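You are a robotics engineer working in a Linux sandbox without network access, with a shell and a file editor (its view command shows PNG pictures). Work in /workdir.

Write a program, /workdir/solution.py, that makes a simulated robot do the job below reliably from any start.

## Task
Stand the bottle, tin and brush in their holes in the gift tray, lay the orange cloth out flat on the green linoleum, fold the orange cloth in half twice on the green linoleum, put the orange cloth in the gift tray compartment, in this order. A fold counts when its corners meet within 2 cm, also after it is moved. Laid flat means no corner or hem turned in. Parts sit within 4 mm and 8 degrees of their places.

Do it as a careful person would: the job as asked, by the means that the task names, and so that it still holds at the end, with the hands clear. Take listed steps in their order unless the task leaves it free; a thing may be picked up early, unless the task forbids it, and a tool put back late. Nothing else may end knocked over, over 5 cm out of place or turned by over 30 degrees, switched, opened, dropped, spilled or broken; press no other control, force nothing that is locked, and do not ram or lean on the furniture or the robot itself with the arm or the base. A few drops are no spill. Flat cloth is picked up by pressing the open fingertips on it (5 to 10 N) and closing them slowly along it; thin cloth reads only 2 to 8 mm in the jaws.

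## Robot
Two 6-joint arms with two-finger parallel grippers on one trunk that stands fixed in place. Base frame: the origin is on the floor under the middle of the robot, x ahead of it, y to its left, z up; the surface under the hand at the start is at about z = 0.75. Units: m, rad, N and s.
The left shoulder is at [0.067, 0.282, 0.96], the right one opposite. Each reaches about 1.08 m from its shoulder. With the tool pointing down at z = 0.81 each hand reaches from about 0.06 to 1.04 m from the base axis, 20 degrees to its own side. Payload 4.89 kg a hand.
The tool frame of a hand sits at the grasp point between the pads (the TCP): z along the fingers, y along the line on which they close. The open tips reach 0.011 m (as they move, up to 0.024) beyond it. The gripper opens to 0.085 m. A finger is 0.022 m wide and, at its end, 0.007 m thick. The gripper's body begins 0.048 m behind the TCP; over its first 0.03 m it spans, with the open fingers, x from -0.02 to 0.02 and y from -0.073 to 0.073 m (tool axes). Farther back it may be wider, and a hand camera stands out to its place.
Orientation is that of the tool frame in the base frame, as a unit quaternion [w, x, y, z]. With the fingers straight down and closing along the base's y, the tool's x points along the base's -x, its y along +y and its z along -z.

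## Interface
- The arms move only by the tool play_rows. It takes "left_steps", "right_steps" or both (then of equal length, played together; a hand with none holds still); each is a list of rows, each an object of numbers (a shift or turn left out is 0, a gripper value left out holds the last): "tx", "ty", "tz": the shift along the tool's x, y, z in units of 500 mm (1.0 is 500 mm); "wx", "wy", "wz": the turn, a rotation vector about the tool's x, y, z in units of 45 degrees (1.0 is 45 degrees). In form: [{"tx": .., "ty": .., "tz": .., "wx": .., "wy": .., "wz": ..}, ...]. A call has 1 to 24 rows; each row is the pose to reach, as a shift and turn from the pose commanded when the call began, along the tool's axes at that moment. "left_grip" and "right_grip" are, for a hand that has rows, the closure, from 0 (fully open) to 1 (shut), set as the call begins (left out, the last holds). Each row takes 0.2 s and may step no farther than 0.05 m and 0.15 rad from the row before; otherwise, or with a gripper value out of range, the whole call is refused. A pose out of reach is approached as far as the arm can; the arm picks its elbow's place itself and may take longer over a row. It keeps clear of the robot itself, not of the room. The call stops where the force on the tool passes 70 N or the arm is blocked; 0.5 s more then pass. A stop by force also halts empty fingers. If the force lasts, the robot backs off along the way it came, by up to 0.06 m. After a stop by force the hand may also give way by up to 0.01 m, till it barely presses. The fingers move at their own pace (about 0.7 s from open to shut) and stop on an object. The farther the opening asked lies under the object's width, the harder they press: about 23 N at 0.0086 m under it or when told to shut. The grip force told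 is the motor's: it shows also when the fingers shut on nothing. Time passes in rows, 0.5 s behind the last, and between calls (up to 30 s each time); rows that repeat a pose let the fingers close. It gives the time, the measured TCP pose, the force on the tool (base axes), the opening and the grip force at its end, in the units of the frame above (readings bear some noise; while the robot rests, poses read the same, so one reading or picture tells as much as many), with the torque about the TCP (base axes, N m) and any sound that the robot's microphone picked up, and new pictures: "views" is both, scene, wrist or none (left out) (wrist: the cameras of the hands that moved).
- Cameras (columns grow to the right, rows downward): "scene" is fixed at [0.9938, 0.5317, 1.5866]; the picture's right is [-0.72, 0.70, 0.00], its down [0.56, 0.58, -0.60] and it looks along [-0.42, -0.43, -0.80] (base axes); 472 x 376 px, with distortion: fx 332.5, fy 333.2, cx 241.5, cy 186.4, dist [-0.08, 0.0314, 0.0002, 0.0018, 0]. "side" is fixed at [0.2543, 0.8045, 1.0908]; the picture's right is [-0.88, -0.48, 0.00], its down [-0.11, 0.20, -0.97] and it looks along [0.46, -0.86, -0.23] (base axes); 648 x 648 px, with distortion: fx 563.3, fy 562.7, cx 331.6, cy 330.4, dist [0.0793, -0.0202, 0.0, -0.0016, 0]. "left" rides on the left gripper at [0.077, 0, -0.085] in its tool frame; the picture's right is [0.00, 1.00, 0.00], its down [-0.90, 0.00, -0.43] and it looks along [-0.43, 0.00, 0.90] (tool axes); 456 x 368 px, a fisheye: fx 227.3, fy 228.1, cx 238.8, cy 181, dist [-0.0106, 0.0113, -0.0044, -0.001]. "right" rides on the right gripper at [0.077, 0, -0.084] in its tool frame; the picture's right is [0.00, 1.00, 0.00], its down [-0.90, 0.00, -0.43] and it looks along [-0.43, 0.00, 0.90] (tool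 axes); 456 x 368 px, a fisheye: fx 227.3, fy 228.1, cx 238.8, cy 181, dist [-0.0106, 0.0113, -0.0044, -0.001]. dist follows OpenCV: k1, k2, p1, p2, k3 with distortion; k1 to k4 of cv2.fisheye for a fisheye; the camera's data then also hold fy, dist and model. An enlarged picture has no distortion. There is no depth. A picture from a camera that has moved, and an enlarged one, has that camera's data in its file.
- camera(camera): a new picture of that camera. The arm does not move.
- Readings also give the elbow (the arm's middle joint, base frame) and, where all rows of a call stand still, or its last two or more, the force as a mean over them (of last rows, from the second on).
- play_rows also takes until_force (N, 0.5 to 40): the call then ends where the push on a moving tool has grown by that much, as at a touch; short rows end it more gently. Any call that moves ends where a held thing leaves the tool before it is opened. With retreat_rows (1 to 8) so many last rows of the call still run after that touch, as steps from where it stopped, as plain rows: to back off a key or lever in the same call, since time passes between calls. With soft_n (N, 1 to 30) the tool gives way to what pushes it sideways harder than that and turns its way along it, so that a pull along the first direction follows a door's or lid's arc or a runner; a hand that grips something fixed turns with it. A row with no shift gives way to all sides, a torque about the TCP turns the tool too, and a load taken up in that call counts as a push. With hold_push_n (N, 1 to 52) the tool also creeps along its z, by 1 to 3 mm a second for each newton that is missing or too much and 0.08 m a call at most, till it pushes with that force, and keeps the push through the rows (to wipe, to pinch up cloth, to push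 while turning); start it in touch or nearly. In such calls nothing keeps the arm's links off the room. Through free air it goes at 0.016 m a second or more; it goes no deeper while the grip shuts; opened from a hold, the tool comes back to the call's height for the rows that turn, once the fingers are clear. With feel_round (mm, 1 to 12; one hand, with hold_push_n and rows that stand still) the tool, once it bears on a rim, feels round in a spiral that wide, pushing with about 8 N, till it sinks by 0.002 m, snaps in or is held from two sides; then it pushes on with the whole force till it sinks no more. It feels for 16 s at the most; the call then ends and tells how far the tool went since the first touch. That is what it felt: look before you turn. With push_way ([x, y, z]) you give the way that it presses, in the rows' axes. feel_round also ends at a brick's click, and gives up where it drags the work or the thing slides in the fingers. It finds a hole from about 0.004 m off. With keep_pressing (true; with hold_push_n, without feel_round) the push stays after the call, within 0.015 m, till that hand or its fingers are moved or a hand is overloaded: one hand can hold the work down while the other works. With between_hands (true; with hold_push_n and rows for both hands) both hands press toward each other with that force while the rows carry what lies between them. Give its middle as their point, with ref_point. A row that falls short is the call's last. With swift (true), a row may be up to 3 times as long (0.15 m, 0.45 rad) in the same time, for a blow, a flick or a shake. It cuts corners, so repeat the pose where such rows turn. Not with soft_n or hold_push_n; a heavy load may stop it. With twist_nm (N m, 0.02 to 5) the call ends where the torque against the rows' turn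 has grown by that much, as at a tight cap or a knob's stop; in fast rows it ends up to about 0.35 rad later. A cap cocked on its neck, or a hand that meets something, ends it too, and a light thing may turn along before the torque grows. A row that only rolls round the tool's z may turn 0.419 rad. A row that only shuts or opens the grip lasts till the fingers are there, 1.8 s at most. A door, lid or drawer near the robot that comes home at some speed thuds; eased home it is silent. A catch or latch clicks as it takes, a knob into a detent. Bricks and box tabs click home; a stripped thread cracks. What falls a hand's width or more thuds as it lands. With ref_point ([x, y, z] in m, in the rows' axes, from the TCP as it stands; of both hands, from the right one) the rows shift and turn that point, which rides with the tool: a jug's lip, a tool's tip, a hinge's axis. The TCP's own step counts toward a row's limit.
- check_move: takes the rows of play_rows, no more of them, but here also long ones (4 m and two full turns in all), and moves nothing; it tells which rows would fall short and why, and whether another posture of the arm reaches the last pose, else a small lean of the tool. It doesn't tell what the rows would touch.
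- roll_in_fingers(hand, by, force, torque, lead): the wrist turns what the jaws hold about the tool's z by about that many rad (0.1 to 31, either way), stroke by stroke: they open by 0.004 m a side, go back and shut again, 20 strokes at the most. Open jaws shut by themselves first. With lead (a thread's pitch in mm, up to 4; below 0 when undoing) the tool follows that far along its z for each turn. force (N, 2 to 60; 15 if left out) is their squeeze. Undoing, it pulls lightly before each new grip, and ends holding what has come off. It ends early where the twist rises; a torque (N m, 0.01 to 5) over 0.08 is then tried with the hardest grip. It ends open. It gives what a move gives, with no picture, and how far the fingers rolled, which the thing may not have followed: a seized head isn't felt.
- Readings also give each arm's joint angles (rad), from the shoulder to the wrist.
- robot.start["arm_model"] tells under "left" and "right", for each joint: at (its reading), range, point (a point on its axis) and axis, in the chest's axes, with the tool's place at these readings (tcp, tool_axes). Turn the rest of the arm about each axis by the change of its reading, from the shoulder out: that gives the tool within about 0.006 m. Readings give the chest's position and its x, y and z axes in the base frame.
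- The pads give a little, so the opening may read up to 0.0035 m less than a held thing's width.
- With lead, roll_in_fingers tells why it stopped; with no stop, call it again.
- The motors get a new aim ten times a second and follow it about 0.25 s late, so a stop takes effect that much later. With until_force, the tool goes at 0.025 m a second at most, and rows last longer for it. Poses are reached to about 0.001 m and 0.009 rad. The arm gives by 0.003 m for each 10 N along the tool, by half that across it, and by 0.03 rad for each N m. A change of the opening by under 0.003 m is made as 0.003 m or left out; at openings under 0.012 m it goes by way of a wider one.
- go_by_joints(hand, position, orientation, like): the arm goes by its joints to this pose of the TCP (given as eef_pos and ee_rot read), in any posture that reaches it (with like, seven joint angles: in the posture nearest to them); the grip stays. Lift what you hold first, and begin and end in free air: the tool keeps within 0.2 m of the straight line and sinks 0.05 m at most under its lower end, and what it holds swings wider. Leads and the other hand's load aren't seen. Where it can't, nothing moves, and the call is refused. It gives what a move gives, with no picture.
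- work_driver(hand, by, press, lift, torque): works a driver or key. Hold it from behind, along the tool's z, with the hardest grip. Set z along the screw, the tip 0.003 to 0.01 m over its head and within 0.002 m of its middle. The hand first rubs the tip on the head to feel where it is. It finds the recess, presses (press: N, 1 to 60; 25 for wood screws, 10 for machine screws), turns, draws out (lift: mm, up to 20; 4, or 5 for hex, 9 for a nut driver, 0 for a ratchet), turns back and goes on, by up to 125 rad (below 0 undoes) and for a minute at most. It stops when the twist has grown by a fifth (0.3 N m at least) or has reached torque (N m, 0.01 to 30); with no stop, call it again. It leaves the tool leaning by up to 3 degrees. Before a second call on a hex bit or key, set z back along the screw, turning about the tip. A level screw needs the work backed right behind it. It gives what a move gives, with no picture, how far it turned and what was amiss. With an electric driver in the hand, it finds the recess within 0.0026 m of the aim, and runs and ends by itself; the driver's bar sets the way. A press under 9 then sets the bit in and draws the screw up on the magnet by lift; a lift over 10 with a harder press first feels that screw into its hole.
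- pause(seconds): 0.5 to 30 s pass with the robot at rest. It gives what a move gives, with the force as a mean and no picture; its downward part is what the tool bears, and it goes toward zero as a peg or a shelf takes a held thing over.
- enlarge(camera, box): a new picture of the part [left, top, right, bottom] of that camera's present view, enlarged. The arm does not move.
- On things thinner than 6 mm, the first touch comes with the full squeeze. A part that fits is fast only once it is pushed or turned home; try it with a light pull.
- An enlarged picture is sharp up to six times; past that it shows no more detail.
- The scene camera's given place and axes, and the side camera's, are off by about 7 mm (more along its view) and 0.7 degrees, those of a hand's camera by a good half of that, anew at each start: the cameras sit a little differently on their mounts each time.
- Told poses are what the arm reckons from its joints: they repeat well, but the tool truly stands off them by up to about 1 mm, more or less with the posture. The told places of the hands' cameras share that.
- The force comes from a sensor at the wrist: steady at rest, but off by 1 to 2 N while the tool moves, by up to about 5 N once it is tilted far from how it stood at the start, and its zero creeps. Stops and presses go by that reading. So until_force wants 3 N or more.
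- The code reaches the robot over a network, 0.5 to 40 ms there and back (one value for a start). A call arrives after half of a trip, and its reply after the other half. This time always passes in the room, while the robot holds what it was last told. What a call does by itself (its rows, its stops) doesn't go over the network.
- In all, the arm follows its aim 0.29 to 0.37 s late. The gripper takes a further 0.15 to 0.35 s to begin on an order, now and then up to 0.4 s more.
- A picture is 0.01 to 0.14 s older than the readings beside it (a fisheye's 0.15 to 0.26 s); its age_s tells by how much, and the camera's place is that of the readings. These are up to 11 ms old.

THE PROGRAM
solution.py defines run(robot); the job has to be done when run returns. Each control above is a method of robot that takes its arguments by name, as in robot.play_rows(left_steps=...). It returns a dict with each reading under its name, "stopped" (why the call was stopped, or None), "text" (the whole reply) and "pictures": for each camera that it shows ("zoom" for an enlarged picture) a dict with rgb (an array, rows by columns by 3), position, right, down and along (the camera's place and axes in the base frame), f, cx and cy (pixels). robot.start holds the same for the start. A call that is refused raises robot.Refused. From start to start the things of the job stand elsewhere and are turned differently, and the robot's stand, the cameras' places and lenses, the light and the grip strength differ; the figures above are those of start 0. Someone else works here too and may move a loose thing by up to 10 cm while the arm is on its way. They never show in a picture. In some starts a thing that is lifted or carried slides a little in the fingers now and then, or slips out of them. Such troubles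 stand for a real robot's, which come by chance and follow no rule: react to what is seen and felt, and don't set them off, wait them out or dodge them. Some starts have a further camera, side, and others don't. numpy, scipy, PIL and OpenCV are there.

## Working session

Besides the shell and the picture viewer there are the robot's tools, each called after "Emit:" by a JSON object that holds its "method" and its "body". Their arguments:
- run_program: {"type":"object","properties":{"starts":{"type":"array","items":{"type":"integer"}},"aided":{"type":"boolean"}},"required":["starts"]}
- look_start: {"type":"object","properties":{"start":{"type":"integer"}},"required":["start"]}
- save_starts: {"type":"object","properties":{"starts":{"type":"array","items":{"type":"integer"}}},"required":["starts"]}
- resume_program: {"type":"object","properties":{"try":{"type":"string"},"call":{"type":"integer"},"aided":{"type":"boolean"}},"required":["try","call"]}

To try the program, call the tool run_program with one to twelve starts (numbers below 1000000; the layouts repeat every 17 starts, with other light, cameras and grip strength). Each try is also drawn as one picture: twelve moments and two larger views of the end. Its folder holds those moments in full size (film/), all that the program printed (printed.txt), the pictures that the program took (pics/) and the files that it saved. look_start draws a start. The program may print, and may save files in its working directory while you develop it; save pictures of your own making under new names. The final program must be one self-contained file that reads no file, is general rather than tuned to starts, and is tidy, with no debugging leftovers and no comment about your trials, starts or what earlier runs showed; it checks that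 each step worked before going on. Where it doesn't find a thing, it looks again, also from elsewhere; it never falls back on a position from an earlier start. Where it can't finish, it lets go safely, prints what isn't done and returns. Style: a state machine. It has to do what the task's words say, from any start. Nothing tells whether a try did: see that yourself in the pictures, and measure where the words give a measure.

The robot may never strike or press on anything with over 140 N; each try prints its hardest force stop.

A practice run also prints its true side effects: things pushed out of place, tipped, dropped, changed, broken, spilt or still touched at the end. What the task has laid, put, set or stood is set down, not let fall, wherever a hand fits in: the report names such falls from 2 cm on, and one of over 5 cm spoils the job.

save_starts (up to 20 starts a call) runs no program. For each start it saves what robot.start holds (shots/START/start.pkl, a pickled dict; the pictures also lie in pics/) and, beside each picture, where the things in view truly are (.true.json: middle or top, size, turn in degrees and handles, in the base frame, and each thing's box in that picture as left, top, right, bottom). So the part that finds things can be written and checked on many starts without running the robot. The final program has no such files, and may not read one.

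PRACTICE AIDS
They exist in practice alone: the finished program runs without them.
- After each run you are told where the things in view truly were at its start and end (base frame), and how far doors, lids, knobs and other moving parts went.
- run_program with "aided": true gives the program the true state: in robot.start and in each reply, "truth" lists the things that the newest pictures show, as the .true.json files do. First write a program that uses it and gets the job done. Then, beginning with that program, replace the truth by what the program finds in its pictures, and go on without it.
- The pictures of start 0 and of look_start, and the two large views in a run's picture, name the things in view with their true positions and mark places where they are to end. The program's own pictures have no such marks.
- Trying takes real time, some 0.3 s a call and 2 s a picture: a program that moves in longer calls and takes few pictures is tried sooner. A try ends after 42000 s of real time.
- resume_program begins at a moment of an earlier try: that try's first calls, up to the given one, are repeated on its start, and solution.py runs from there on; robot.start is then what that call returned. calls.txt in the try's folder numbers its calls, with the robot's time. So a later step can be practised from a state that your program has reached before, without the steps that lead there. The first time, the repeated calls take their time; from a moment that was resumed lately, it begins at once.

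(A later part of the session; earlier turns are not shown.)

```bash
cd /workdir; cat dev/clothvis.py dev/cloth.py
```

```text
# ---------------------------------------------------------------- seeing the cloth

CLOTH = 0.28


def fit_line(points):
    middle = points.mean(0)
    direction = np.linalg.svd(points - middle, full_matrices=False)[2][0]
    return middle, direction * np.sign(direction @ (points[-1] - points[0]))


def cloth_mask(plan, pic, lino):
    """The largest orange patch of a plan."""
    red, yellow, bright = np.moveaxis(plan.redraw(tints(pic["rgb"])) - pic["lino"], -1, 0)
    warmth, on_lino = red + yellow, outside(plan.xy, (LINO, LINO), lino) < -0.004
    green = ndimage.maximum_filter(warmth < 0.25, int(0.008 / plan.cell) + 1) & on_lino
    warm = (warmth > np.where(green, 0.62, 0.88)) & (yellow > 0.15) & plan.seen
    labels, count = ndimage.label(ndimage.binary_opening(warm))
    orange = ndimage.sum((red > 0.62) & (yellow > 0.45) & (bright > -0.35), labels, np.arange(count + 1))
    orange[0] = 0
    disc = cv2.getStructuringElement(cv2.MORPH_ELLIPSE, (2 * int(0.006 / plan.cell) + 1,) * 2)
    mask = cv2.morphologyEx((labels == np.argmax(orange)).astype(np.uint8), cv2.MORPH_CLOSE, disc)
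    return ndimage.binary_fill_holes(mask) & (orange.max() * plan.cell ** 2 > 0.002)


class Corner:
    """A place where the cloth's outline turns sharply; its hems are the two ways along the outline."""

    def __init__(self, sheet, index):
        self.index, runs = index, [sheet.straight_run(index, sense) for sense in (1, -1)]
        (a, u), (b, v) = [fit_line(sheet.stretch(index, sense * 3, sense * min(run, 34))) for sense, run in zip((1, -1), runs)]
        tip = a + u * np.linalg.lstsq(np.c_[u, -v], b - a, rcond=None)[0][0]
        self.blunt = float(np.linalg.norm(sheet.line - tip, axis=1).min())
        self.xy = tip if self.blunt < 0.004 else sheet.line[index]
        self.hems, self.inward, self.run = (u, v), unit(u + v), min(runs) / 1000
        self.angle = float(np.arccos(np.clip(u @ v, -1, 1)))
        patch = self.xy + lattice([(0.003, 0.03)] * 2, 0.002) @ np.array([u, v])
        self.shading = float(np.std(sheet.plan.sample(sheet.bright, patch)))
        self.flaw = (abs(self.angle - np.pi / 2) / 0.25 + max(0, self.blunt - 0.002) / 0.0015
                     + self.shading / 0.08 + max(0, 0.05 - self.run) / 0.02)


class Sheet:
    """The cloth as a picture shows it: its outline in steps of a millimetre, with the cloth on its left."""

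    def __init__(self, pic, centre, half, lino, z=TABLE + 0.002):
        self.plan = plan = Plan(pic, centre, half, z)
        self.mask = cloth_mask(plan, pic, lino)
        self.area = float(self.mask.sum()) * plan.cell ** 2
        if not self.area:
            raise NotSeen("the cloth is not in the picture")
        self.bright = plan.redraw(tints(pic["rgb"], 1.5)[..., 2])
        border = max(cv2.findContours(self.mask.astype(np.uint8), cv2.RETR_EXTERNAL, cv2.CHAIN_APPROX_NONE)[0], key=len)
        line = ndimage.gaussian_filter1d(plan.place(border[:, 0]), 1.0, axis=0, mode="wrap")
        if np.sum(line[:, 0] * np.roll(line[:, 1], -1) - line[:, 1] * np.roll(line[:, 0], -1)) < 0:
            line = line[::-1]
        line = np.vstack([line, line[:1]])
        run = np.r_[0, np.cumsum(np.linalg.norm(np.diff(line, axis=0), axis=1))]
        self.line = np.stack([np.interp(np.arange(0, run[-1], 0.001), run, line[:, k]) for k in (0, 1)], -1)
        self.middle = plan.xy[self.mask].mean(0)
        self.hidden = plan.sample(ndimage.minimum_filter(plan.seen, 9, mode="constant"), self.line) < 0.5
        ahead, behind = np.roll(self.line, -12, 0) - self.line, self.line - np.roll(self.line, 12, 0)
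        turn = np.arctan2(behind[:, 0] * ahead[:, 1] - behind[:, 1] * ahead[:, 0], np.sum(ahead * behind, 1))
        sharp = (turn > 0.6) & (turn == ndimage.maximum_filter1d(turn, 21, mode="wrap")) & ~self.hidden
        self.corners = [Corner(self, int(i)) for i in np.flatnonzero(sharp)]

    def stretch(self, index, first, last):
        """A piece of the outline, counted from index."""
        return self.line[(index + np.arange(first, last, np.sign(last - first))) % len(self.line)]

    def straight_run(self, index, sense):
        """For how many millimetres from index on the outline stays near a straight chord."""
        best = 8
        for count in range(12, min(300, len(self.line) // 2), 4):
            part = self.stretch(index, 3 * sense, count * sense)
            if np.abs((part - part[0]) @ across(unit(part[-1] - part[0]))).max() > 0.002 + count * 2.7e-5:
                break
            best = count
        return best

    def quad(self, reach=0.07):
        """Where the sides of a four-sided outline would meet, against the clock from the near right corner."""
        box = cv2.boxPoints(cv2.minAreaRect(self.line.astype(np.float32) * 1000)) / 1000
        box = box[np.argsort([heading(p - box.mean(0)) for p in box])]
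        corners = []
        for k, point in enumerate(box):
            ways, lines = [unit(box[(k + sense) % 4] - point) for sense in (1, -1)], []
            for u, v in (ways, ways[::-1]):
                along, deep = (self.line - point) @ u, (self.line - point) @ v
                near = deep[(0.018 < along) & (along < reach) & (deep < 0.04)]
                lines.append(v * (np.median(near) if len(near) else 0.04))
            corners.append(point + sum(lines))
        return np.array(corners)

    def square(self):
        """The four corners, against the clock from the near right one, if the cloth lies out flat; else None."""
        box = cv2.boxPoints(cv2.minAreaRect(self.line.astype(np.float32) * 1000)) / 1000
        if len(self.corners) < 4 or self.hidden.any():
            return None
        corners = [min(self.corners, key=lambda c: norm(c.xy - point)) for point in box]
        corners.sort(key=lambda c: heading(c.xy - self.middle))
        xy = np.array([c.xy for c in corners])
        sides = np.roll(xy, -1, 0) - xy
        lengths = np.linalg.norm(sides, axis=1)
        bulge = np.abs(np.min([(self.line - p) @ across(unit(side)) for p, side in zip(xy, sides)], 0)).max()
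        self.report = (lengths, bulge, norm(xy[0] - xy[2]) - norm(xy[1] - xy[3]), [c.flaw for c in corners], self.area / CLOTH ** 2)
        flat = (lengths.min() > CLOTH - 0.012 and bulge < 0.007 and max(c.flaw for c in corners) < 2.2
                and abs(norm(xy[0] - xy[2]) - norm(xy[1] - xy[3])) < 0.02)
        return corners if flat else None

    def hem_pairs(self):
        """Pairs of clean corners, left one first, that are the two ends of one hem; the cleanest pair first."""
        pairs = []
        for left in self.corners:
            for right in self.corners:
                span = left.xy - right.xy
                facing = min(max(u @ unit(span) for u in right.hems), max(-u @ unit(span) for u in left.hems))
                if CLOTH - 0.05 < norm(span) < CLOTH + 0.015 and unit(span)[1] > 0.6 and facing > 0.9:
                    pairs.append((max(left.flaw, right.flaw) + (CLOTH - norm(span)) / 0.02, len(pairs), left, right))
        return [pair[2:] for pair in sorted(pairs) if pair[0] < 4.5]


# ---------------------------------------------------------------- handling the cloth

AHEAD = np.array([1.0, 0.0])
TIPS = tip_reach(0)


class Cloth:
    """Lays the cloth out, folds it and puts it away."""
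    bite, lean, drop = 0.025, 0.75, 0.015

    def __init__(self, bench):
        self.bench, self.arms, self.eyes = bench, bench.arms, bench.eyes
        self.seen_at = None
        self.holding = []
        self.tried = []

    @property
    def place(self):
        return self.bench.on_lino(*CLOTH_PLACE)

    # ---- looking

    def _vantage(self, hand, xy, half):
        pos, home = at(xy, TABLE + 1.55 * np.max(half)), unit(self.arms.links[hand]["base"][:2] - xy)
        while self.arms.spare_reach(hand, pos, tool()) < 0.012:
            pos[:2] += 0.01 * home
        return pos, tool()

    def view(self, hand, xy, half, z=TABLE + 0.002):
        """Looks down on a patch with one hand, with the other out of the way unless it holds the cloth."""
        goals = {h: self.bench.parked(h) for h in HANDS if h not in self.holding}
        self.bench.travel(FULL_OPENING, **dict(goals, **{hand: self._vantage(hand, xy, half)}))
        sheet = Sheet(self.eyes.close(hand, xy, half, z), xy, half, self.bench.lino, z)
        self.seen_at = sheet.middle
        return sheet

    def look(self):
        """Finds the cloth, wherever it lies, and gives a view of the whole of it."""
        places = [self.bench.on_lino(x, y) for x, y in ((0, 0.28), (0, 0), (0.05, -0.25), (0.15, 0.2))]
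        places = [self.seen_at] * (self.seen_at is not None) + places
        for xy in places:
            for half in (0.19, 0.19, 0.24):
                try:
                    sheet = self.view("left" if xy[1] > self.bench.lino[1] - 0.12 else "right", xy, half)
                except NotSeen:
                    break
                if not sheet.hidden.any() or half > 0.2:
                    return sheet
                xy = sheet.middle
        raise Trouble("the cloth is not to be seen")

    # ---- taking hold and letting go

    def _stance(self, hand, xy, inward, opening, liked):
        """The pose with both finger tips on the table round xy, closing along inward."""
        options = []
        for yaw in wrap(heading(inward) + np.array([-0.5, 0.5]) * np.pi):
            for pitch in (0, 0.1, -0.1, 0.2, -0.2, 0.35, -0.35):
                rot = tool(yaw, pitch)
                pos = at(xy, TABLE + 0.001 + 0.011 * abs(pitch)) - rot[:, 2] * tip_reach(opening)
                room = min(self.bench.room(hand, pos, rot, opening, self.bench.things),
                           2 * self.arms.spare_reach(hand, pos + UP * 0.04, rot), 0.008)
                options.append((room - 0.01 * abs(pitch) - 0.0002 * abs(yaw - liked) - (abs(yaw) > 2.3), len(options), pos, rot))
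        if max(options)[0] < -0.002:
            raise Trouble("there is no room to pinch the cloth")
        return max(options)[2:]

    def pinch(self, grasps, opening, liked=0.0, creep=0.0):
        """Presses the open tips down round each hand's (place, way) and closes them along that way.

        With a creep of 0.5 the hand follows so that the finger ahead stays where it is.
        """
        arms, hands = self.arms, list(grasps)
        poses = {h: self._stance(h, xy, inward, opening, liked) for h, (xy, inward) in grasps.items()}
        raised = lambda by, **step: dict({h: (pos + UP * by, rot) for h, (pos, rot) in poses.items()}, **step)
        idle = {h: self.bench.parked(h) for h in HANDS if h not in hands + self.holding}
        self.bench.travel(opening, **raised(0.06), **idle)
        self.bench.move(raised(0.02), raised(0.004, step=0.008))
        arms.grip(hands, None, 2, hold_push_n=7)
        for rest in np.linspace(opening, 0, int(opening / 0.02) + 2)[1:]:
            stop = {h: (arms.pos(h) + at(grasps[h][1], 0) * (opening - rest) * creep, None) for h in hands}
            arms.go(stop, rest=1, opening=rest, hold_push_n=7)
            opening = rest
        self.holding = self.holding + hands
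        self.bench.move({h: (arms.pos(h) + UP * 0.008, None) for h in hands})
        self.check_hold()

    def nip(self, grasps, depth, liked=0.0):
        """For each hand's (point on the cloth's edge, way inward): one finger holds the cloth down at this depth
        while the other sweeps the edge up against it."""
        opening = depth + 0.009
        self.pinch({h: (edge + inward * (depth - opening / 2), inward) for h, (edge, inward) in grasps.items()},
                   opening, liked, 0.5)

    def check_hold(self):
        if any(self.arms.opening(h) < 0.0006 for h in self.holding):
            raise Trouble("the cloth is not in the fingers")

    def carry(self, *stops, step=0.035, **options):
        """Takes the finger tips through the stops."""
        shifted = lambda tips, rot: (tips - rot[:, 2] * TIPS, rot)
        self.bench.move(*[{h: shifted(*leg) if h in HANDS else leg for h, leg in stop.items()} for stop in stops],
                        step=step, **options)
        self.check_hold()

    def release(self, hands, outward, draw=0.037):
        """Opens the fingers a little and draws them out sideways, so that what they held falls that way."""
        arms = self.arms
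        arms.grip(hands, 0.016)
        self.holding = [h for h in self.holding if h not in hands]
        out = {h: arms.pos(h) + at(outward, 0) * draw + UP * 0.004 for h in hands}
        self.bench.move(dict({h: (out[h], None) for h in hands}, step=0.013), {h: (out[h] + UP * 0.08, None) for h in hands})

    def let_go(self):
        """Lays down on the linoleum whatever of the cloth a hand still holds."""
        arms = self.arms
        held = [h for h in self.holding if arms.opening(h) > 0.0006]
        empty = [h for h in HANDS if h not in held]
        if empty:
            arms.go({h: (at(arms.pos(h), max(arms.pos(h)[2], TABLE + 0.12)), None) for h in empty}, opening=0.04)
        if held:
            tips = np.mean([arms.tips(h) for h in held], 0)
            shift = np.zeros(2) if tips[2] < TABLE + 0.04 else self.place + (-0.05, 0.08 * (len(held) == 1)) - tips[:2]
            if shift.any():
                self.bench.travel(**{h: self.bench.parked(h) for h in empty})
                arms.go({h: (arms.pos(h) + at(shift, 0), None) for h in held})
            arms.go({h: (arms.pos(h) + UP * (TABLE + 0.015 - arms.tips(h)[2]), None) for h in held}, step=0.03)
            arms.grip(held, 0.04)
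            arms.go({h: (arms.pos(h) + UP * 0.1, None) for h in held})
            self.seen_at = tips[:2] + shift
        self.holding = []

    # ---- laying out

    def _abreast(self, x, z, span, rots, y=None):
        y = self.place[1] if y is None else y
        return {h: (np.array([x, y + side * span / 2, z]), rots[h]) for h, side in zip(HANDS, (1, -1))}

    def _tauten(self, most):
        """Moves the hands apart until the cloth between them is taut; gives the span at which it just is."""
        apart = unit(self.arms.tips("left") - self.arms.tips("right"))
        self.arms.go(dict(left=(self.arms.pos("left") + apart * most, None)), step=0.003, until_force=3)
        self.check_hold()
        return norm(self.arms.tips("left") - self.arms.tips("right")) - 0.006

    def trail(self, corner):
        """Lifts the cloth by a corner with the left hand and draws it out to the left; gives a view of it."""
        self.nip(dict(left=(corner.xy, corner.inward)), 0.028)
        x, y = self.bench.on_lino(-0.06, 0.01)
        rot, rising = leaned(tool(), (0, -1), 0.4), at((2 * self.arms.tips("left")[:2] + (x, y)) / 3, TABLE + 0.2)
        self.carry(dict(left=(rising, self.arms.rot("left"))), dict(left=(np.array([x, y, TABLE + 0.4]), rot)), step=0.045, rest=2)
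        self.carry(dict(left=(np.array([x, y + 0.12, TABLE + 0.32]), rot)), dict(left=(np.array([x, y + 0.39, TABLE + 0.02]), rot)))
        return self.view("right", np.array([x, y + 0.15]), (0.16, 0.21))

    def far_end(self, sheet):
        """The index of the outline's point farthest from the left hand, and how far that is."""
        distance = np.linalg.norm(sheet.line - self.arms.tips("left")[:2], axis=1)
        return int(np.argmax(distance)), float(distance.max())

    def neighbour(self, sheet):
        """A clean corner at the other end of a hem that comes from the left hand, or None."""
        tips, options = self.arms.tips("left")[:2], []
        for corner in sheet.corners:
            span = tips - corner.xy
            if CLOTH - 0.075 < norm(span) < CLOTH + 0.005 and max(u @ unit(span) for u in corner.hems) > 0.9:
                options.append((corner.flaw - 5 * min(corner.run, 0.1), len(options), corner))
        return min(options)[2] if options and min(options)[0] < 1.8 else None

    def spread(self, sheet):
        """Takes the hem near the far end with the right hand and lays the cloth down askew, which bares a corner."""
        arms, end = self.arms, self.far_end(sheet)[0]
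        axis = unit(sheet.line[end] - arms.tips("left")[:2])
        index = max((end + 85, end - 85), key=lambda i: abs(across(axis) @ (sheet.line[i % len(sheet.line)] - sheet.line[end])))
        edge, along = fit_line(sheet.stretch(index, -14, 15))
        self.nip(dict(right=(edge, across(along))), 0.03)
        span = (arms.tips("left") - arms.tips("right"))[:2]
        rots = {h: spin(UP * wrap(np.pi / 2 - heading(span))) @ arms.rot(h) for h in HANDS}
        x, y = self.bench.on_lino(-0.16, 0.14)
        self.carry(self._abreast(x, TABLE + 0.27, norm(span) - 0.01, rots, y))
        span = self._tauten(0.05)
        self.carry(self._abreast(x + 0.08, TABLE + 0.16, span, rots, y), self._abreast(x + 0.21, TABLE + 0.02, span, rots, y), step=0.03)
        arms.grip(["right"], 0.04)
        self.holding.remove("right")
        self.bench.move(dict(right=(arms.pos("right") + UP * 0.07, None)))
        return self.view("right", np.array([x + 0.1, y - 0.02]), (0.18, 0.2))

    def hem_grasp(self, corner, other):
        """The grasp just beside a corner, square to the hem that leads toward the other place."""
        along, inward = sorted(corner.hems, key=lambda u: -u @ unit(other - corner.xy))
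        inward = across(along) * np.sign(across(along) @ inward)
        return corner.xy + along * 0.013, inward

    def drape(self, span=None):
        """Hangs the cloth from both hands and lays it down toward the robot."""
        arms = self.arms
        line = (arms.tips("left") - arms.tips("right"))[:2]
        yaws = {h: yaw_of(arms.rot(h)) + wrap(np.pi / 2 - heading(line)) for h in HANDS}
        yaws = {h: np.pi / 2 * np.sign(yaw) * (abs(yaw) > 0.6) for h, yaw in yaws.items()}
        rots = {h: leaned(tool(yaws[h]), AHEAD, max(self.lean, 0.7)) for h in HANDS}
        length = CLOTH - self.bite
        far, near = self.place[0] + CLOTH / 2 + 0.035, self.place[0] - CLOTH / 2 + self.bite
        top = TABLE + length + 0.025
        while min(arms.spare_reach(h, p - r[:, 2] * TIPS, r) for h, (p, r) in self._abreast(far, top, norm(line), rots).items()) < 0.004:
            far -= 0.005
        hang = self._abreast(far, top, span or norm(line) - 0.012, rots)
        far -= 0.01
        self.carry({h: (arms.tips(h) + (hang[h][0] - arms.tips(h)) * (0.1, 0.1, 0.3), arms.rot(h)) for h in HANDS}, hang, rest=2)
        span = span or self._tauten(0.05)
        rots = {h: leaned(tool(yaws[h]), AHEAD, self.lean) for h in HANDS}
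        arc = [self._abreast(far + (near - far) * t - 0.025 * np.sin(np.pi * t), TABLE + length + (self.drop - length) * t, span, rots)
               for t in np.linspace(0, 1, 14)]
        self.carry(*arc, step=0.045)
        self.release(HANDS, -AHEAD)
        self.seen_at = self.place

    def open_out(self, sheet):
        """Gets hold of two neighbouring corners of a crumpled cloth and lays it down by them."""
        def doubt(corner):
            tried = sum(norm(corner.xy - xy) < 0.02 for xy in self.tried)
            return corner.flaw + 3 * tried + 3 * (np.abs(corner.xy - self.bench.on_lino(0.1, 0)) > (0.295, 0.455)).any()

        corner = min(sheet.corners, key=doubt, default=None) or Corner(sheet, 0)
        self.tried.append(corner.xy)
        for _ in range(3):
            sheet = self.trail(corner)
            end, length = self.far_end(sheet)
            if length > 0.33:
                break
            corner = Corner(sheet, end)
            self.let_go()
        else:
            raise Trouble("no corner of the cloth is to be had")
        for _ in range(2):
            corner = self.neighbour(sheet)
            if corner:
                break
            sheet = self.spread(sheet)
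        else:
            corner = self.neighbour(sheet)
        if not corner:
            raise Trouble("no second corner of the cloth shows")
        self.nip(dict(right=(corner.xy, corner.inward)), 0.028)
        self.drape()

    def lay_again(self, left, right):
        grasps = dict(left=self.hem_grasp(left, right.xy), right=self.hem_grasp(right, left.xy))
        self.nip(grasps, self.bite, -np.pi / 2)
        self.drape(CLOTH - 0.028 if norm(left.xy - right.xy) > CLOTH - 0.008 else None)

    def smooth(self, corners):
        """Strokes a raised corner outward with each hand's shut finger tips and presses it down."""
        def tips(depth, z, **step):
            return dict({h: (at(xy + inward * depth, TABLE + z + TIPS), tool(wrap(heading(inward) - np.pi / 2, np.pi)))
                         for h, (xy, inward) in corners.items()}, **step)
        idle = {h: self.bench.parked(h) for h in HANDS if h not in corners}
        self.bench.travel(0, **tips(0.05, 0.05), **idle)
        self.bench.move(tips(0.05, 0.02), tips(0.05, 0.004, step=0.008), tips(0.006, 0.004, step=0.011), rest=1)
        self.arms.grip(list(corners), None, 3, hold_push_n=10)
        self.bench.move(tips(0.006, 0.05))

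    # ---- folding

    def lay_over(self, ends, outward, length, level=TABLE, top=None):
        """Lays down what hangs by this length from the fingers, drawing it outward until they are over the ends."""
        arms = self.arms
        rots = {h: leaned(arms.rot(h), -outward, self.lean) for h in ends}

        def stop(t, z=None):
            back = (length + 0.015) * (1 - t) - 0.1 * length * np.sin(np.pi * max(t, 0))
            return {h: (at(end - outward * back, z or level + length + (self.drop - length) * t), rots[h]) for h, end in ends.items()}
        top = level + length + 0.025
        self.carry({h: (at(arms.tips(h), top), arms.rot(h)) for h in ends}, stop(-0.2, top), step=0.025, rest=2)
        self.hang()
        self.carry(*[stop(t) for t in np.linspace(0, 1, 9)])
        self.release(list(ends), outward)

    def hang(self):
        pass
```

```bash
cd /workdir; cat dev/fold.py; echo ------; cat dev/fold_old.py; echo -----; cat dev/rbase.py dev/r7.py dev/r8.py dev/p1.py dev/hooks.py dev/devutil2.py dev/t10.py dev/lib.py dev/v.py
```

```text
SIDE = dict(left=1, right=-1)
OVERHANG, DIP, SPLAY, SHORT = 0.025, 0.35, 1.2, 0.0


class Folder(Cloth):
    def press(self, hands, force):
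        """Lets hands that hover just over the cloth sink until they bear on it."""
        free = {h: self.arms.force(h)[2] for h in hands}
        for _ in range(4):
            self.arms.grip(hands, None, 3, hold_push_n=force)
            if all(self.arms.force(h)[2] - free[h] > 0.55 * force for h in hands):
                break

    def glide(self, start, end, turn, opening=0.06):
        """Presses on the cloth at start and slides it as a whole, turning it."""
        arms, z = self.arms, TABLE + tip_reach(opening)
        hand = max(HANDS, key=lambda h: min(arms.spare_reach(h, at(xy, z + 0.05), tool()) for xy in (start, end)))
        idle = {h: self.bench.parked(h) for h in HANDS if h != hand}
        self.bench.travel(opening, **{hand: (at(start, z + 0.06), tool(-turn / 2))}, **idle)
        self.bench.move({hand: (at(start, z + 0.025), None)}, {hand: (at(start, z + 0.007), None), "step": 0.009})
        self.press([hand], 6)
        arms.go({hand: (at(end, arms.pos(hand)[2]), tool(turn / 2))}, step=0.014, rest=1, hold_push_n=6)
        self.bench.lift_off([hand], 0.05)

    def scoop(self, places, splay):
        """Takes what overhangs the table's near edge by its faces, each hand at its place along that edge."""
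        arms, hands = self.arms, list(places)
        rots = {h: facing(way(-SIDE[h] * splay), DIP, -SIDE[h]) for h in hands}

        def under(back, out, z, opening, **step):
            """The poses with the tip of the lower finger so far back, out from the edge and over the table's level."""
            for h, rot in rots.items():
                tip = np.array([self.bench.edge - 0.011 * np.sin(splay) - out, places[h], TABLE + z]) - at(unit(rot[:2, 2]), 0) * back
                step[h] = (tip - rot[:, 2] * tip_reach(opening) + rot[:, 1] * np.sign(rot[2, 1]) * opening / 2, rot)
            return step

        idle = {h: self.bench.parked(h) for h in HANDS if h not in hands}
        self.bench.travel(0.058, **under(0.05, 0.004, 0.06, 0.058), **idle)
        self.bench.move(under(0.05, 0.004, -0.028, 0.058), under(0, 0.004, -0.028, 0.058, step=0.02))
        self.hang()
        arms.go(under(0, 0.005, 0, 0, step=0.005), rest=1, opening=0)
        self.holding = hands
        self.check_hold()

    def fold(self, sheet, lengths):
        """Takes the overhanging end by its corners and lays these on the corners of the far end."""
        arms, quad = self.arms, sheet.quad()
        far = dict(left=quad[2], right=quad[1])
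        brink = sheet.line[np.abs(sheet.line[:, 0] - self.bench.edge - 0.012) < 0.008, 1]
        sides = {h: np.median(brink[SIDE[h] * (brink - sheet.middle[1]) > 0]) for h in HANDS}
        self.scoop({h: sides[h] - SIDE[h] * 0.022 for h in HANDS}, SPLAY)
        self.hang()
        start, end = {h: arms.tips(h)[:2] for h in HANDS}, {}
        for h in HANDS:
            axis = unit(far[h] - (self.bench.edge + 0.012, sides[h]))
            end[h] = start[h] + axis * (2 * (far[h] - start[h]) @ axis - lengths[h] - SHORT)
        half = np.mean([norm(end[h] - start[h]) for h in HANDS]) / 2
        turns = {h: Rotation.from_matrix([arms.rot(h), leaned(tool(SIDE[h] * np.pi / 2), (0, -SIDE[h]), 1.1),
                                          facing(way(np.pi + SIDE[h] * SPLAY), 0.65, SIDE[h])]) for h in HANDS}
        arc = [{h: (at(start[h] + (end[h] - start[h]) * t, TABLE + 0.016 + 0.004 * t + rise * half), Slerp([0, 0.5, 1], turns[h])(t).as_matrix()) for h in HANDS}
               for t, rise in ((0, 0), (0.1, 0.25), (0.25, 0.58), (0.5, 0.82), (0.75, 0.62), (0.9, 0.3), (1, 0))]
        self.carry(*arc, step=0.025)
        self.hang()
        arms.grip(HANDS, 0.014)
        self.holding = []
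        arms.go({h: (arms.pos(h) - at(unit(arms.rot(h)[:2, 2]) * 0.036, -0.003), None) for h in HANDS}, step=0.013)
        self.bench.lift_off(HANDS, 0.07)
        return far

    def lay_in(self, hand, depth):
        arms, tray = self.arms, self.bench.things["tray"]
        middle, floor, half = tray.world(COMPARTMENT[0]), TABLE + 0.005, CLOTH / np.sqrt(8)
        length, options = 2 * half - depth, []
        for k in range(4):
            inward = way(tray.yaw + np.pi / 4 + k * np.pi / 2)
            rot = facing(inward, 0.82, -SIDE[hand])
            end = middle + inward * (0.008 - half + depth)
            path = [at(end + inward * d, floor + z) for d, z in ((length + 0.04, length + 0.04), (length - 0.02, length - 0.005), (length * 0.4, length * 0.5), (0, 0.016))]
            room = min(self.bench.room(hand, p - rot[:, 2] * TIPS, rot, 0.015, self.bench.others("tray")) for p in path)
            options.append((room + 0.005 * inward[0], k, inward, rot, path))
        _, _, inward, rot, path = max(options)
        start, level = arms.tips(hand), facing(AHEAD, 0.82, -SIDE[hand])
        self.carry({hand: (start + UP * 0.02, arms.rot(hand))}, {hand: (start + (0.05, 0, 0.11), level)}, {hand: (at(start + (0.12, 0, 0), path[0][2]), level)}, {hand: (path[0], rot)}, step=0.03, rest=3)
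        self.hang()
        self.carry(*[{hand: (p, rot)} for p in path[1:]], step=0.025)
        self.hang()
        arms.grip([hand], 0.014)
        self.holding = []
        arms.go({hand: (arms.pos(hand) + at(-inward * (depth + 0.002), 0.016), None)}, step=0.012)
        self.bench.lift_off([hand], 0.08)
------


SIDE = dict(left=1, right=-1)


class Folder(Cloth):
    def press(self, hands, force):
        """Lets hands that hover just over the cloth sink until they bear on it."""
        free = {h: self.arms.force(h)[2] for h in hands}
        for _ in range(4):
            self.arms.grip(hands, None, 3, hold_push_n=force)
            if all(self.arms.force(h)[2] - free[h] > 0.55 * force for h in hands):
                break

    def glide(self, start, end, turn, opening=0.06):
        """Presses on the cloth at start and slides it as a whole, turning it."""
        arms, z = self.arms, TABLE + tip_reach(opening)
        hand = max(HANDS, key=lambda h: min(arms.spare_reach(h, at(xy, z + 0.05), tool()) for xy in (start, end)))
        idle = {h: self.bench.parked(h) for h in HANDS if h != hand}
        self.bench.travel(opening, **{hand: (at(start, z + 0.06), tool(-turn / 2))}, **idle)
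        self.bench.move({hand: (at(start, z + 0.025), None)}, {hand: (at(start, z + 0.007), None), "step": 0.009})
        self.press([hand], 6)
        arms.go({hand: (at(end, arms.pos(hand)[2]), tool(turn / 2))}, step=0.014, rest=1, hold_push_n=6)
        self.bench.lift_off([hand], 0.05)

    def fold(self, left, right, opening, splay, over_edge=False):
        arms, line = self.arms, unit(left - right)
        spots = dict(left=left - line * 0.02, right=right + line * 0.02)
        grasp = lambda h, turn: leaned(tool(turn - SIDE[h] * np.pi / 2), -SIDE[h] * way(turn + np.pi / 2), splay)
        rots = {h: grasp(h, heading(line) - np.pi / 2) for h in HANDS}
        raised = lambda by, **step: dict({h: (at(spots[h], TABLE + by + 0.011 * splay) - rots[h][:, 2] * tip_reach(opening), rots[h]) for h in HANDS}, **step)
        self.bench.travel(opening, **raised(0.06))
        self.bench.move(raised(0.025), raised(0.007, step=0.009))
        self.press(HANDS, 7)
        for rest in np.linspace(opening, 0, int(opening / 0.02) + 2)[1:]:
            arms.grip(HANDS, rest, 1, hold_push_n=7)
        self.holding = list(HANDS)
        self.bench.move({h: (arms.pos(h) + UP * 0.008, None) for h in HANDS})
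        self.check_hold(); self.hang()
        span, length = norm(spots["left"] - spots["right"]), CLOTH / 2 - opening / 2 + 0.012
        y = (left + right)[1] / 2
        if over_edge:
            edge = self.bench.lino[0] - 0.205
            leant = lambda a: {h: leaned(grasp(h, 0), AHEAD, a) for h in HANDS}
            top = TABLE + length + 0.025
            self.carry({h: (at(arms.tips(h), top), rots[h]) for h in HANDS}, self._abreast(edge - 0.04, top, span, leant(0), y), step=0.025, rest=3)
            self.carry(self._abreast(edge - 0.04, TABLE + 0.06, span, leant(0), y), rest=1)
            self.hang()
            self.carry(self._abreast(edge + 0.03, TABLE + 0.045, span, leant(-0.5), y), self._abreast(edge + length + 0.02, TABLE + 0.016, span, leant(-0.7), y), step=0.02)
            self.release(HANDS, AHEAD, opening / 2 + 0.012)
            return
        leant = {h: leaned(grasp(h, 0), AHEAD, self.lean) for h in HANDS}
        near, top = self.bench.lino[0] - 0.145 + opening / 2, TABLE + length + 0.02
        self.carry({h: (at(arms.tips(h), top), rots[h]) for h in HANDS}, self._abreast(near + 0.24, top, span, leant, y), step=0.03, rest=2)
        self.hang()
        self.carry(self._abreast(near + 0.11, top - 0.05, span, leant, y), self._abreast(near, TABLE + 0.015, span, leant, y), step=0.035)
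        self.release(HANDS, -AHEAD, opening / 2 + 0.012)

    def scoop(self, hand, xy, dip=0.35):
        """Takes what overhangs the table's near edge at xy by its faces, lifting it on the lower finger."""
        arms, rot = self.arms, facing(AHEAD, dip, SIDE[hand] * -1)
        down = rot[:, 1] * -np.sign(rot[2, 1])
        pose = lambda out, z, w: {hand: (at(xy - AHEAD * out, TABLE + z) - rot[:, 2] * tip_reach(w) - down * w / 2, rot)}
        idle = {h: self.bench.parked(h) for h in HANDS if h != hand}
        self.bench.travel(FULL_OPENING, **pose(0.06, 0.06, FULL_OPENING), **idle)
        self.bench.move(pose(0.07, -0.05, FULL_OPENING), dict(pose(0.012, -0.05, FULL_OPENING), step=0.02))
        self.eyes.wide(hand)
        self.bench.move(pose(0.013, -0.012, FULL_OPENING), step=0.02)
        self.eyes.wide(hand)
        for w, z in ((0.05, -0.008), (0.02, -0.004), (0, 0)):
            arms.go(pose(0.011 if w else 0.008, z, w), rest=2, opening=w)
        self.holding = [hand]
        self.eyes.wide(hand)
        self.check_hold()

    def lay_in(self, hand, depth):
        arms, tray = self.arms, self.bench.things["tray"]
        middle, floor, half = tray.world(COMPARTMENT[0]), TABLE + 0.005, CLOTH / np.sqrt(8)
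        length, options = 2 * half - depth, []
        for k in range(4):
            inward = way(tray.yaw + np.pi / 4 + k * np.pi / 2)
            rot = facing(inward, 0.82, -SIDE[hand])
            end = middle + inward * (0.008 - half + depth)
            path = [at(end + inward * d, floor + z) for d, z in ((length + 0.04, length + 0.04), (length - 0.02, length - 0.005), (length * 0.4, length * 0.5), (0, 0.016))]
            room = min(self.bench.room(hand, p - rot[:, 2] * TIPS, rot, 0.015, self.bench.others("tray")) for p in path)
            options.append((room + 0.005 * inward[0], k, inward, rot, path))
        _, _, inward, rot, path = max(options)
        start, level = arms.tips(hand), facing(AHEAD, 0.82, -SIDE[hand])
        self.carry({hand: (start + UP * 0.02, arms.rot(hand))}, {hand: (start + (0.05, 0, 0.11), level)}, {hand: (at(start + (0.12, 0, 0), path[0][2]), level)}, {hand: (path[0], rot)}, step=0.03, rest=3)
        self.hang()
        self.carry(*[{hand: (p, rot)} for p in path[1:]], step=0.025)
        self.hang()
        arms.grip([hand], 0.014)
        self.holding = []
        arms.go({hand: (arms.pos(hand) + at(-inward * (depth + 0.002), 0.016), None)}, step=0.012)
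        self.bench.lift_off([hand], 0.08)
-----

class Lab:
    def __init__(s,robot,lino):
        resumed(robot); s.B=B=Bench(robot); s.C=Folder(B); s.A=B.arms; s.S=Spy(robot,B); B.lino=np.array(lino)
        for h in HANDS: B.eyes.tint[h]=lino_tint(B.eyes.wide(h),B.lino,0.19)
        s.C.hang=lambda:s.peek('hang')
    def say(s,tag):
        oc,lo=s.S.cloth()
        print(tag,lo,' '.join('(%d,%d,%d)'%tuple(np.round((p-(0.7,0.15,0.75))*1000)) for p in oc),'top%d'%((s.S.TR['orange cloth']['top_z']-0.75)*1000),'w',[round(s.A.opening(h)*1000,1) for h in HANDS]); return oc
    def peek(s,tag):
        s.S.side(tag); return s.say(tag)
    def look(s,tag,xy,half=0.18,hand='left',z=TABLE+0.002):
        s.S.tag=tag; sh=s.C.view(hand,np.array(xy),half,z); return s.say(tag),sh
def box(sh):
    b=cv2.boxPoints(cv2.minAreaRect(sh.line.astype(np.float32)*1000))/1000
    return b[np.argsort([heading(p-b.mean(0)) for p in b])]
def run(robot):
    import traceback
    try: trial(robot)
    except Exception as e: print(traceback.format_exc()[-700:])
def trial(robot):
    L=Lab(robot,(0.74,0.12)); A,B,C=L.A,L.B,L.C; edge=0.535; T=Tray(B)
    oc,sh=L.look('0',(0.69,0.16),0.17); b=box(sh); c=b.mean(0)
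    C.glide(c,np.array([0.72,0.13]),wrap(np.pi-heading(b[3]+b[2]-b[0]-b[1])))
    oc,sh=L.look('g2',(0.72,0.13),0.17); b=box(sh)
    C.fold((b[2]+b[3])/2,(b[0]+b[1])/2,0.08,0.2)
    oc,sh=L.look('f2',(0.67,0.13),0.12); b=box(sh); c=b.mean(0)
    k=b[np.argmin(np.linalg.norm(b-oc[:,:2].mean(0),axis=1))]
    C.glide(c,np.array([edge-0.045+norm(k-c),0.13]),wrap(np.pi-heading(k-c)),0.05)
    oc,sh=L.look('g3',(edge+0.05,0.13),0.13)
    B.things['tray']=Pose((0.945,-0.146),np.radians(-27)); T.find(); T.slide(np.array([-0.097,0.056]))
    C.scoop('right',np.array([edge,0.13])); L.peek('scooped')
    C.lay_in('right',0.037)
    L.look('end',B.things['tray'].world(COMPARTMENT[0]),0.14,'right',TABLE+0.01)
def one_fold(L,tag,sh,turned):
    A,B,C=L.A,L.B,L.C; q=np.roll(sh.quad(),turned,0)
    for k in range(4):
        if q[:,0].min()>B.edge-0.008: ln=dict(right=norm(q[1]-q[0]),left=norm(q[2]-q[3]))
        else:
            ax=unit(across(q[1]-q[2])+ (q[1]+q[2]-q[0]-q[3])); q[0]=q[1]-unit(q[1]-q[0])*ln['right']; q[3]=q[2]-unit(q[2]-q[3])*ln['left']
        over=B.edge-q[[0,3],0]; print('len',np.array(list(ln.values())),'over',over)
        if np.abs(over-OVERHANG).max()<0.004: break
        turn=wrap(np.pi/2-heading(q[3]-q[0])); c=q.mean(0); l=(ln['left']+ln['right'])/2
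        goal=np.array([B.edge+l/2+(0.015 if abs(turn)>0.3 else -OVERHANG),0.13])
        C.glide(c,goal,turn)
        oc,sh=L.look('g'+tag,goal,0.17); q=sh.quad()
    C.fold(sh,ln)
    return L.look('f'+tag,goal+(l/4,0),0.17)
def trial(robot):
    L=Lab(robot,(0.74,0.12)); A,B,C=L.A,L.B,L.C; B.edge=0.535; T=Tray(B)
    B.things.update(tin=Pose((0.641,-0.081)),brush=Pose((0.591,-0.161),np.radians(24)),bottle=Pose((0.595,-0.316)))
    def hang():
        L.peek('h')
        for h in HANDS: B.eyes.wide(h)
    C.hang=hang
    oc,sh=L.look('0',(0.70,0.15),0.19)
    oc,sh=one_fold(L,'1',sh,0)
    oc,sh=one_fold(L,'2',sh,1)

def run(robot):
    import traceback
    B=Bench(robot); T=Tray(B); A=B.arms; out=[]
    N={'tray':'oak gift tray','bottle':'oil bottle','tin':'beeswax tin','brush':'wax brush','scrap':'scrap tray','chair':'doll chair'}
    TR={t['name']:t for t in robot.start.get('truth',[])}
    oc=A.call
    def call(name,**a):
        r=oc(name,**a)
        for t in r.get('truth') or []: TR[t['name']]=t
        if name=='play_rows': log('  %.1f'%r['time'],{k:v for k,v in a.items() if 'steps' not in k},A.pos('right').round(4),A.force('right').round(1),round(A.opening('right'),4),r['right_grasp_force'],r.get('stopped'), r['text'].split('\n')[0][:300] if 'feel_round' in a else '')
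        return r
    A.call=call
    for f in('wide','close'):
        def w(*a,_f=getattr(B.eyes,f),_n=f):
            p=_f(*a); keep(_n+a[0],pic=p,truth=list(TR.values())); return p
        setattr(B.eyes,f,w)
    global fit_edges,locate
    fe,lo=fit_edges,locate
    def err(n,p): return ((p.xy-TR[N[n]]['centre'][:2])*1000).round(1),round(np.degrees(wrap(p.yaw-np.radians(TR[N[n]]['yaw']),np.pi)),1)
    def fit_edges(n,*a):
        p,q=fe(n,*a); log('fit',n,_n[0],'%.2f z%.4f'%(q,getattr(fit_edges,'level',0)),*(err(n,p) if N.get(n) in TR else [p.xy])); return p,q
    def locate(n,*a,**k):
        p,q=lo(n,*a,**k); log('loc',n,_n[0],'%.2f'%q,*(err(n,p) if N.get(n) in TR else [p.xy])); return p,q
    try:
        B.find_lino(); B.survey(); log('lino',B.lino,B.eyes.fix); T.find()
        s=T.shift_for_reach(); log('shift',s)
        if norm(s)>0: T.slide(s)
        for n in PARTS:
            for i in range(3):
                try:
                    g=T.take(n); log('took',n,g); T.set_in(n,*g); T.check(n); log('DONE',n,TR[N[n]],TR[N['tray']]); break
                except Trouble as e:
                    out.append(str(e)); log('TROUBLE',e); A.grip(['right'],0.085); A.go(dict(right=(A.pos('right')+UP*0.1,None))); T.find()
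        s=T.shift_for_cloth(); log('shift',s); out.append(str(s))
        if norm(s)>0: T.slide(s)
        log('shifted',T.shifted)
        if norm(T.shifted)>0.02: T.slide(-T.shifted)
    except Exception as e:
        log(traceback.format_exc()); out.append(repr(e)[:150])
    print(T.filled,out)

class Spy:
    """dev only: logs calls, keeps pictures, knows the truth for comparison"""
    def __init__(s,robot,B):
        s.TR={t['name']:t for t in robot.start.get('truth',[])}; s.B=B; A=s.A=B.arms; s.out=[]; s.tag='x'
        oc=A.call
        def call(name,**a):
            r=oc(name,**a)
            for t in r.get('truth') or []: s.TR[t['name']]=t
            if name=='play_rows':
                hs=[h for h in HANDS if h+'_steps' in a]
                log('  %.1f'%r['time'],len(a[hs[0]+'_steps']),{k:(round(v,2) if isinstance(v,float) else v) for k,v in a.items() if 'steps' not in k},*['%s %s F%s w%.1f'%(h[0],A.tips(h).round(4),A.force(h).round(1),A.opening(h)*1000) for h in hs],r.get('stopped') or '')
            return r
        A.call=call
        for f in('wide','close'):
            def w(*a,_f=getattr(B.eyes,f),_n=f):
                p=_f(*a); keep(s.tag+'_'+_n+a[0][0],pic=p,truth=list(s.TR.values()),args=a,lino=B.lino,state={h:(A.pos(h),A.rot(h),A.opening(h)) for h in HANDS}); return p
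            setattr(B.eyes,f,w)
    def cloth(s):
        t=s.TR['orange cloth']; return np.array(t['own_corners']),t['lies_open']
    def gap(s,h,tag):
        r=s.A.call('enlarge',camera=h,box=[179,170,299,270]); keep(tag+'_gap'+h[0],pic=r['pictures']['zoom'])
    def side(s,tag):
        try: r=s.A.call('camera',camera='side'); keep(tag+'_side',pic=r['pictures']['side'],truth=r.get('truth'))
        except Exception as e: pass
    def trace(s,obj,*names):
        for n in names:
            def w(*a,_f=getattr(obj,n),_n=n,**k):
                log('>',_n,'#%d'%_n_()); s.tag=_n if _n not in('view','pinch') else s.tag
                return _f(*a,**k)
            setattr(obj,n,w)
def _n_(): return _n[0]
def resumed(robot):
    if 'arm_model' not in robot.start: robot.start['arm_model']=_ARM
    robot.start.setdefault('chest position',[0,0,0.96])
    robot.start['pictures']={h:robot.camera(camera=h)['pictures'][h] for h in HANDS}

import pickle
np.set_printoptions(precision=3,suppress=True,linewidth=200)
_L=np.array([[0.5717, 0.3119], [0.5701, 0.2628], [0.5339, 0.1709], [0.5731, 0.3537], [0.5213, 0.2053], [0.659, 0.3645], [0.5023, 0.2487], [0.5265, 0.3383], [0.5378, 0.1563], [0.5463, 0.1248], [0.523, 0.2002], [0.5354, 0.166], [0.5997, 0.2222], [0.5335, 0.1715], [0.5541, 0.083], [0.5757, 0.2309], [0.5512, 0.1]])
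def layout(s): return int(np.argmin(np.linalg.norm(_L-np.array(s['left_eef_pos'][:2]),axis=1)))
def thing(r,name):
    for x in r.get('truth',[]):
        if x['name']==name: return x
_n=[0]
def keep(tag,**d):
    _n[0]+=1; pickle.dump(d,open('d%03d_%s.pkl'%(_n[0],tag),'wb'))
_log=open('log.txt','w')
def log(*a): print(*a,file=_log,flush=True)
_ARM={'left': {'at': [-0.05114, 0.03787, 0.0, 1.64009, 1.67761, 1.57027, -0.05271], 'range': [[-2.96706, 2.96706], [-1.65806, 1.95477], [0.0, 0.0], [0.03491, 2.86234], [-1.15192, 4.76475], [-2.96706, 2.96706], [-3.05433, 3.05433]], 'point': [[0.06, 0.42, 0.0], [0.0671, 0.2822, 0.0], [0.0671, 0.2822, 0.0], [0.0765, 0.4138, 0.4247], [0.4657, 0.4338, 0.3827], [0.4722, 0.3069, 0.3827], [0.572, 0.312, 0.2827]], 'axis': [[0.0, 0.0, -1.0], [-0.0512, 0.9987, 0.0], [0.0, 0.0, 0.0], [-0.0512, 0.9987, 0.0], [0.0512, -0.9987, 0.0], [0.9987, 0.0512, -0.0005], [0.0004, 0.0005, 1.0]], 'slides': [False, False, False, False, False, False, False], 'tcp': [0.572, 0.3119, 0.1406], 'tool_axes': [[-1.0, 0.0015, 0.0004], [0.0015, 1.0, -0.0005], [-0.0004, -0.0005, -1.0]]}, 'right': {'at': [-0.00297, 0.24365, 0.0, 1.44251, 1.68686, 1.57027, -0.00349], 'range': [[-2.96706, 2.96706], [-1.65806, 1.95477], [0.0, 0.0], [0.03491, 2.86234], [-1.15192, 4.76475], [-2.96706, 2.96706], [-3.05433, 3.05433]], 'point': [[0.06, -0.42, 0.0], [0.0604, -0.282, 0.0], [0.0604, -0.282, 0.0], [0.1626, -0.4133, 0.4124], [0.5519, -0.4144, 0.3673], [0.5523, -0.2874, 0.3673], [0.6524, -0.2877, 0.2674]], 'axis': [[0.0, 0.0, 1.0], [0.0029, 1.0, 0.0], [0.0, 0.0, 0.0], [0.0029, 1.0, 0.0], [-0.0029, -1.0, 0.0], [-1.0, 0.0029, -0.0007], [0.0007, 0.0005, -1.0]], 'slides': [False, False, False, False, False, False, False], 'tcp': [0.6525, -0.2876, 0.1254], 'tool_axes': [[-1.0, -0.0005, -0.0007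], [-0.0005, 1.0, 0.0005], [0.0007, 0.0005, -1.0]]}}
from lib import *
N={'tray':'oak gift tray','bottle':'oil bottle','tin':'beeswax tin','brush':'wax brush'}
def tp(t): return Pose(t['centre'][:2],np.radians(t['yaw']),t['centre'][2]-t['size'][2]/2)
R={}
for s,n,t,d in every('009','(wide|close)r'):
    T={x['name']:x for x in d['truth']}
    if n<16 or N['tray'] not in T: continue
    pic=d['pic']; tr=tp(T[N['tray']]); tr.base=TABLE
    P={k:tp(T[N[k]]) for k in HOLES if N[k] in T and T[N[k]].get('tilt',0)<10}
    p2=hidden(pic,P)
    pose,sc=fit_edges('tray',p2,Pose(tr.xy+(0.002,-0.002),tr.yaw),(0.008,0.004,0.002))
    _,bad=fit_edges('tray',p2,Pose(tr.xy+(0.03,-0.02),tr.yaw),(0.008,0.004,0.002))
    _,bad2=fit_edges('tray',p2,Pose(tr.world((0.0,0.03)),tr.yaw),(0.008,0.004,0.002))
    e=tr.local(pose.xy)*1000
    if norm(pic['position'][:2]-tr.xy)<0.25: R.setdefault(s,[]).append('%s%d:%.2f/%.2f(%.1f,%.1f)'%(t[0],n,sc,max(bad,bad2),*e))
for s in R: print(s,' '.join(R[s][:17]))
import sys,glob,pickle,re,os
for _f in ('core','calib','things','bench','parts','clothvis'): exec(open('/workdir/dev/%s.py'%_f).read())
from mont import montage
np.set_printoptions(precision=3,suppress=True,linewidth=220)
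def get(run,start,n):
    return pickle.load(open(glob.glob('/workdir/runs/%s_start%s/d%03d_*.pkl'%(run,start,n))[0],'rb'))
def every(run,tags='.*'):
    for d in sorted(glob.glob(f'/workdir/runs/{run}_start*'),key=lambda d:int(d.split('start')[-1])):
        for f in sorted(glob.glob(d+'/d*.pkl')):
            b=os.path.basename(f)
            if re.fullmatch(tags,b[5:-4]): yield int(d.split('start')[-1]),int(b[1:4]),b[5:-4],pickle.load(open(f,'rb'))
def show(ims,cols,size,labels=None): cv2.imwrite('/workdir/dev/m.png',montage([np.ascontiguousarray(i[...,::-1]) if i.ndim==3 else i for i in ims],cols,size,labels))
"""v.py RUN tags size cols [starts] [n0-n1]: montage of kept pictures, plan views with true corners"""
from lib import *
def draw(d):
    pic=d['pic']; t=[x for x in d.get('truth') or [] if x['name']=='orange cloth']
    a=d.get('args')
    if a and len(a)>=3:
        P=Plan(pic,a[1],a[2],a[3] if len(a)>3 else TABLE,0.0007 if np.max(a[2])<0.15 else 0.001); im=P.rgb.copy(); px=P.pixel
    else:
        im=pic['rgb'].copy(); px=lambda p:project(pic,p)
        if t and not a:
            u=px(np.array(t[0]['centre'])); r=int(0.17*pic['f']/norm(pic['position']-t[0]['centre'])); o=np.maximum(u.astype(int)-r,0)
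            sub=im[o[1]:o[1]+2*r,o[0]:o[0]+2*r]
            if sub.size: im=sub.copy(); px=lambda p:project(pic,p)-o
    if t:
        for i,k in enumerate(t[0]['own_corners']):
            u=tuple(px(np.array(k)).round().astype(int)); cv2.circle(im,u,2,(0,0,255),-1); cv2.putText(im,str(i),u,0,.45,(255,255,255))
    return im
if __name__=='__main__':
    st=[int(x) for x in sys.argv[5].split(',')] if len(sys.argv)>5 and sys.argv[5]!='all' else None
    lo,hi=map(int,sys.argv[6].split('-')) if len(sys.argv)>6 else (0,999)
    F=[(s,n,t,d) for s,n,t,d in every(sys.argv[1],sys.argv[2]) if (not st or s in st) and lo<=n<=hi]
    print(len(F)); show([draw(f[3]) for f in F],int(sys.argv[4]),int(sys.argv[3]),['%d:%d %s'%(f[0],f[1],f[2].split('_')[0][:6]+f[2][-1]) for f in F])
```

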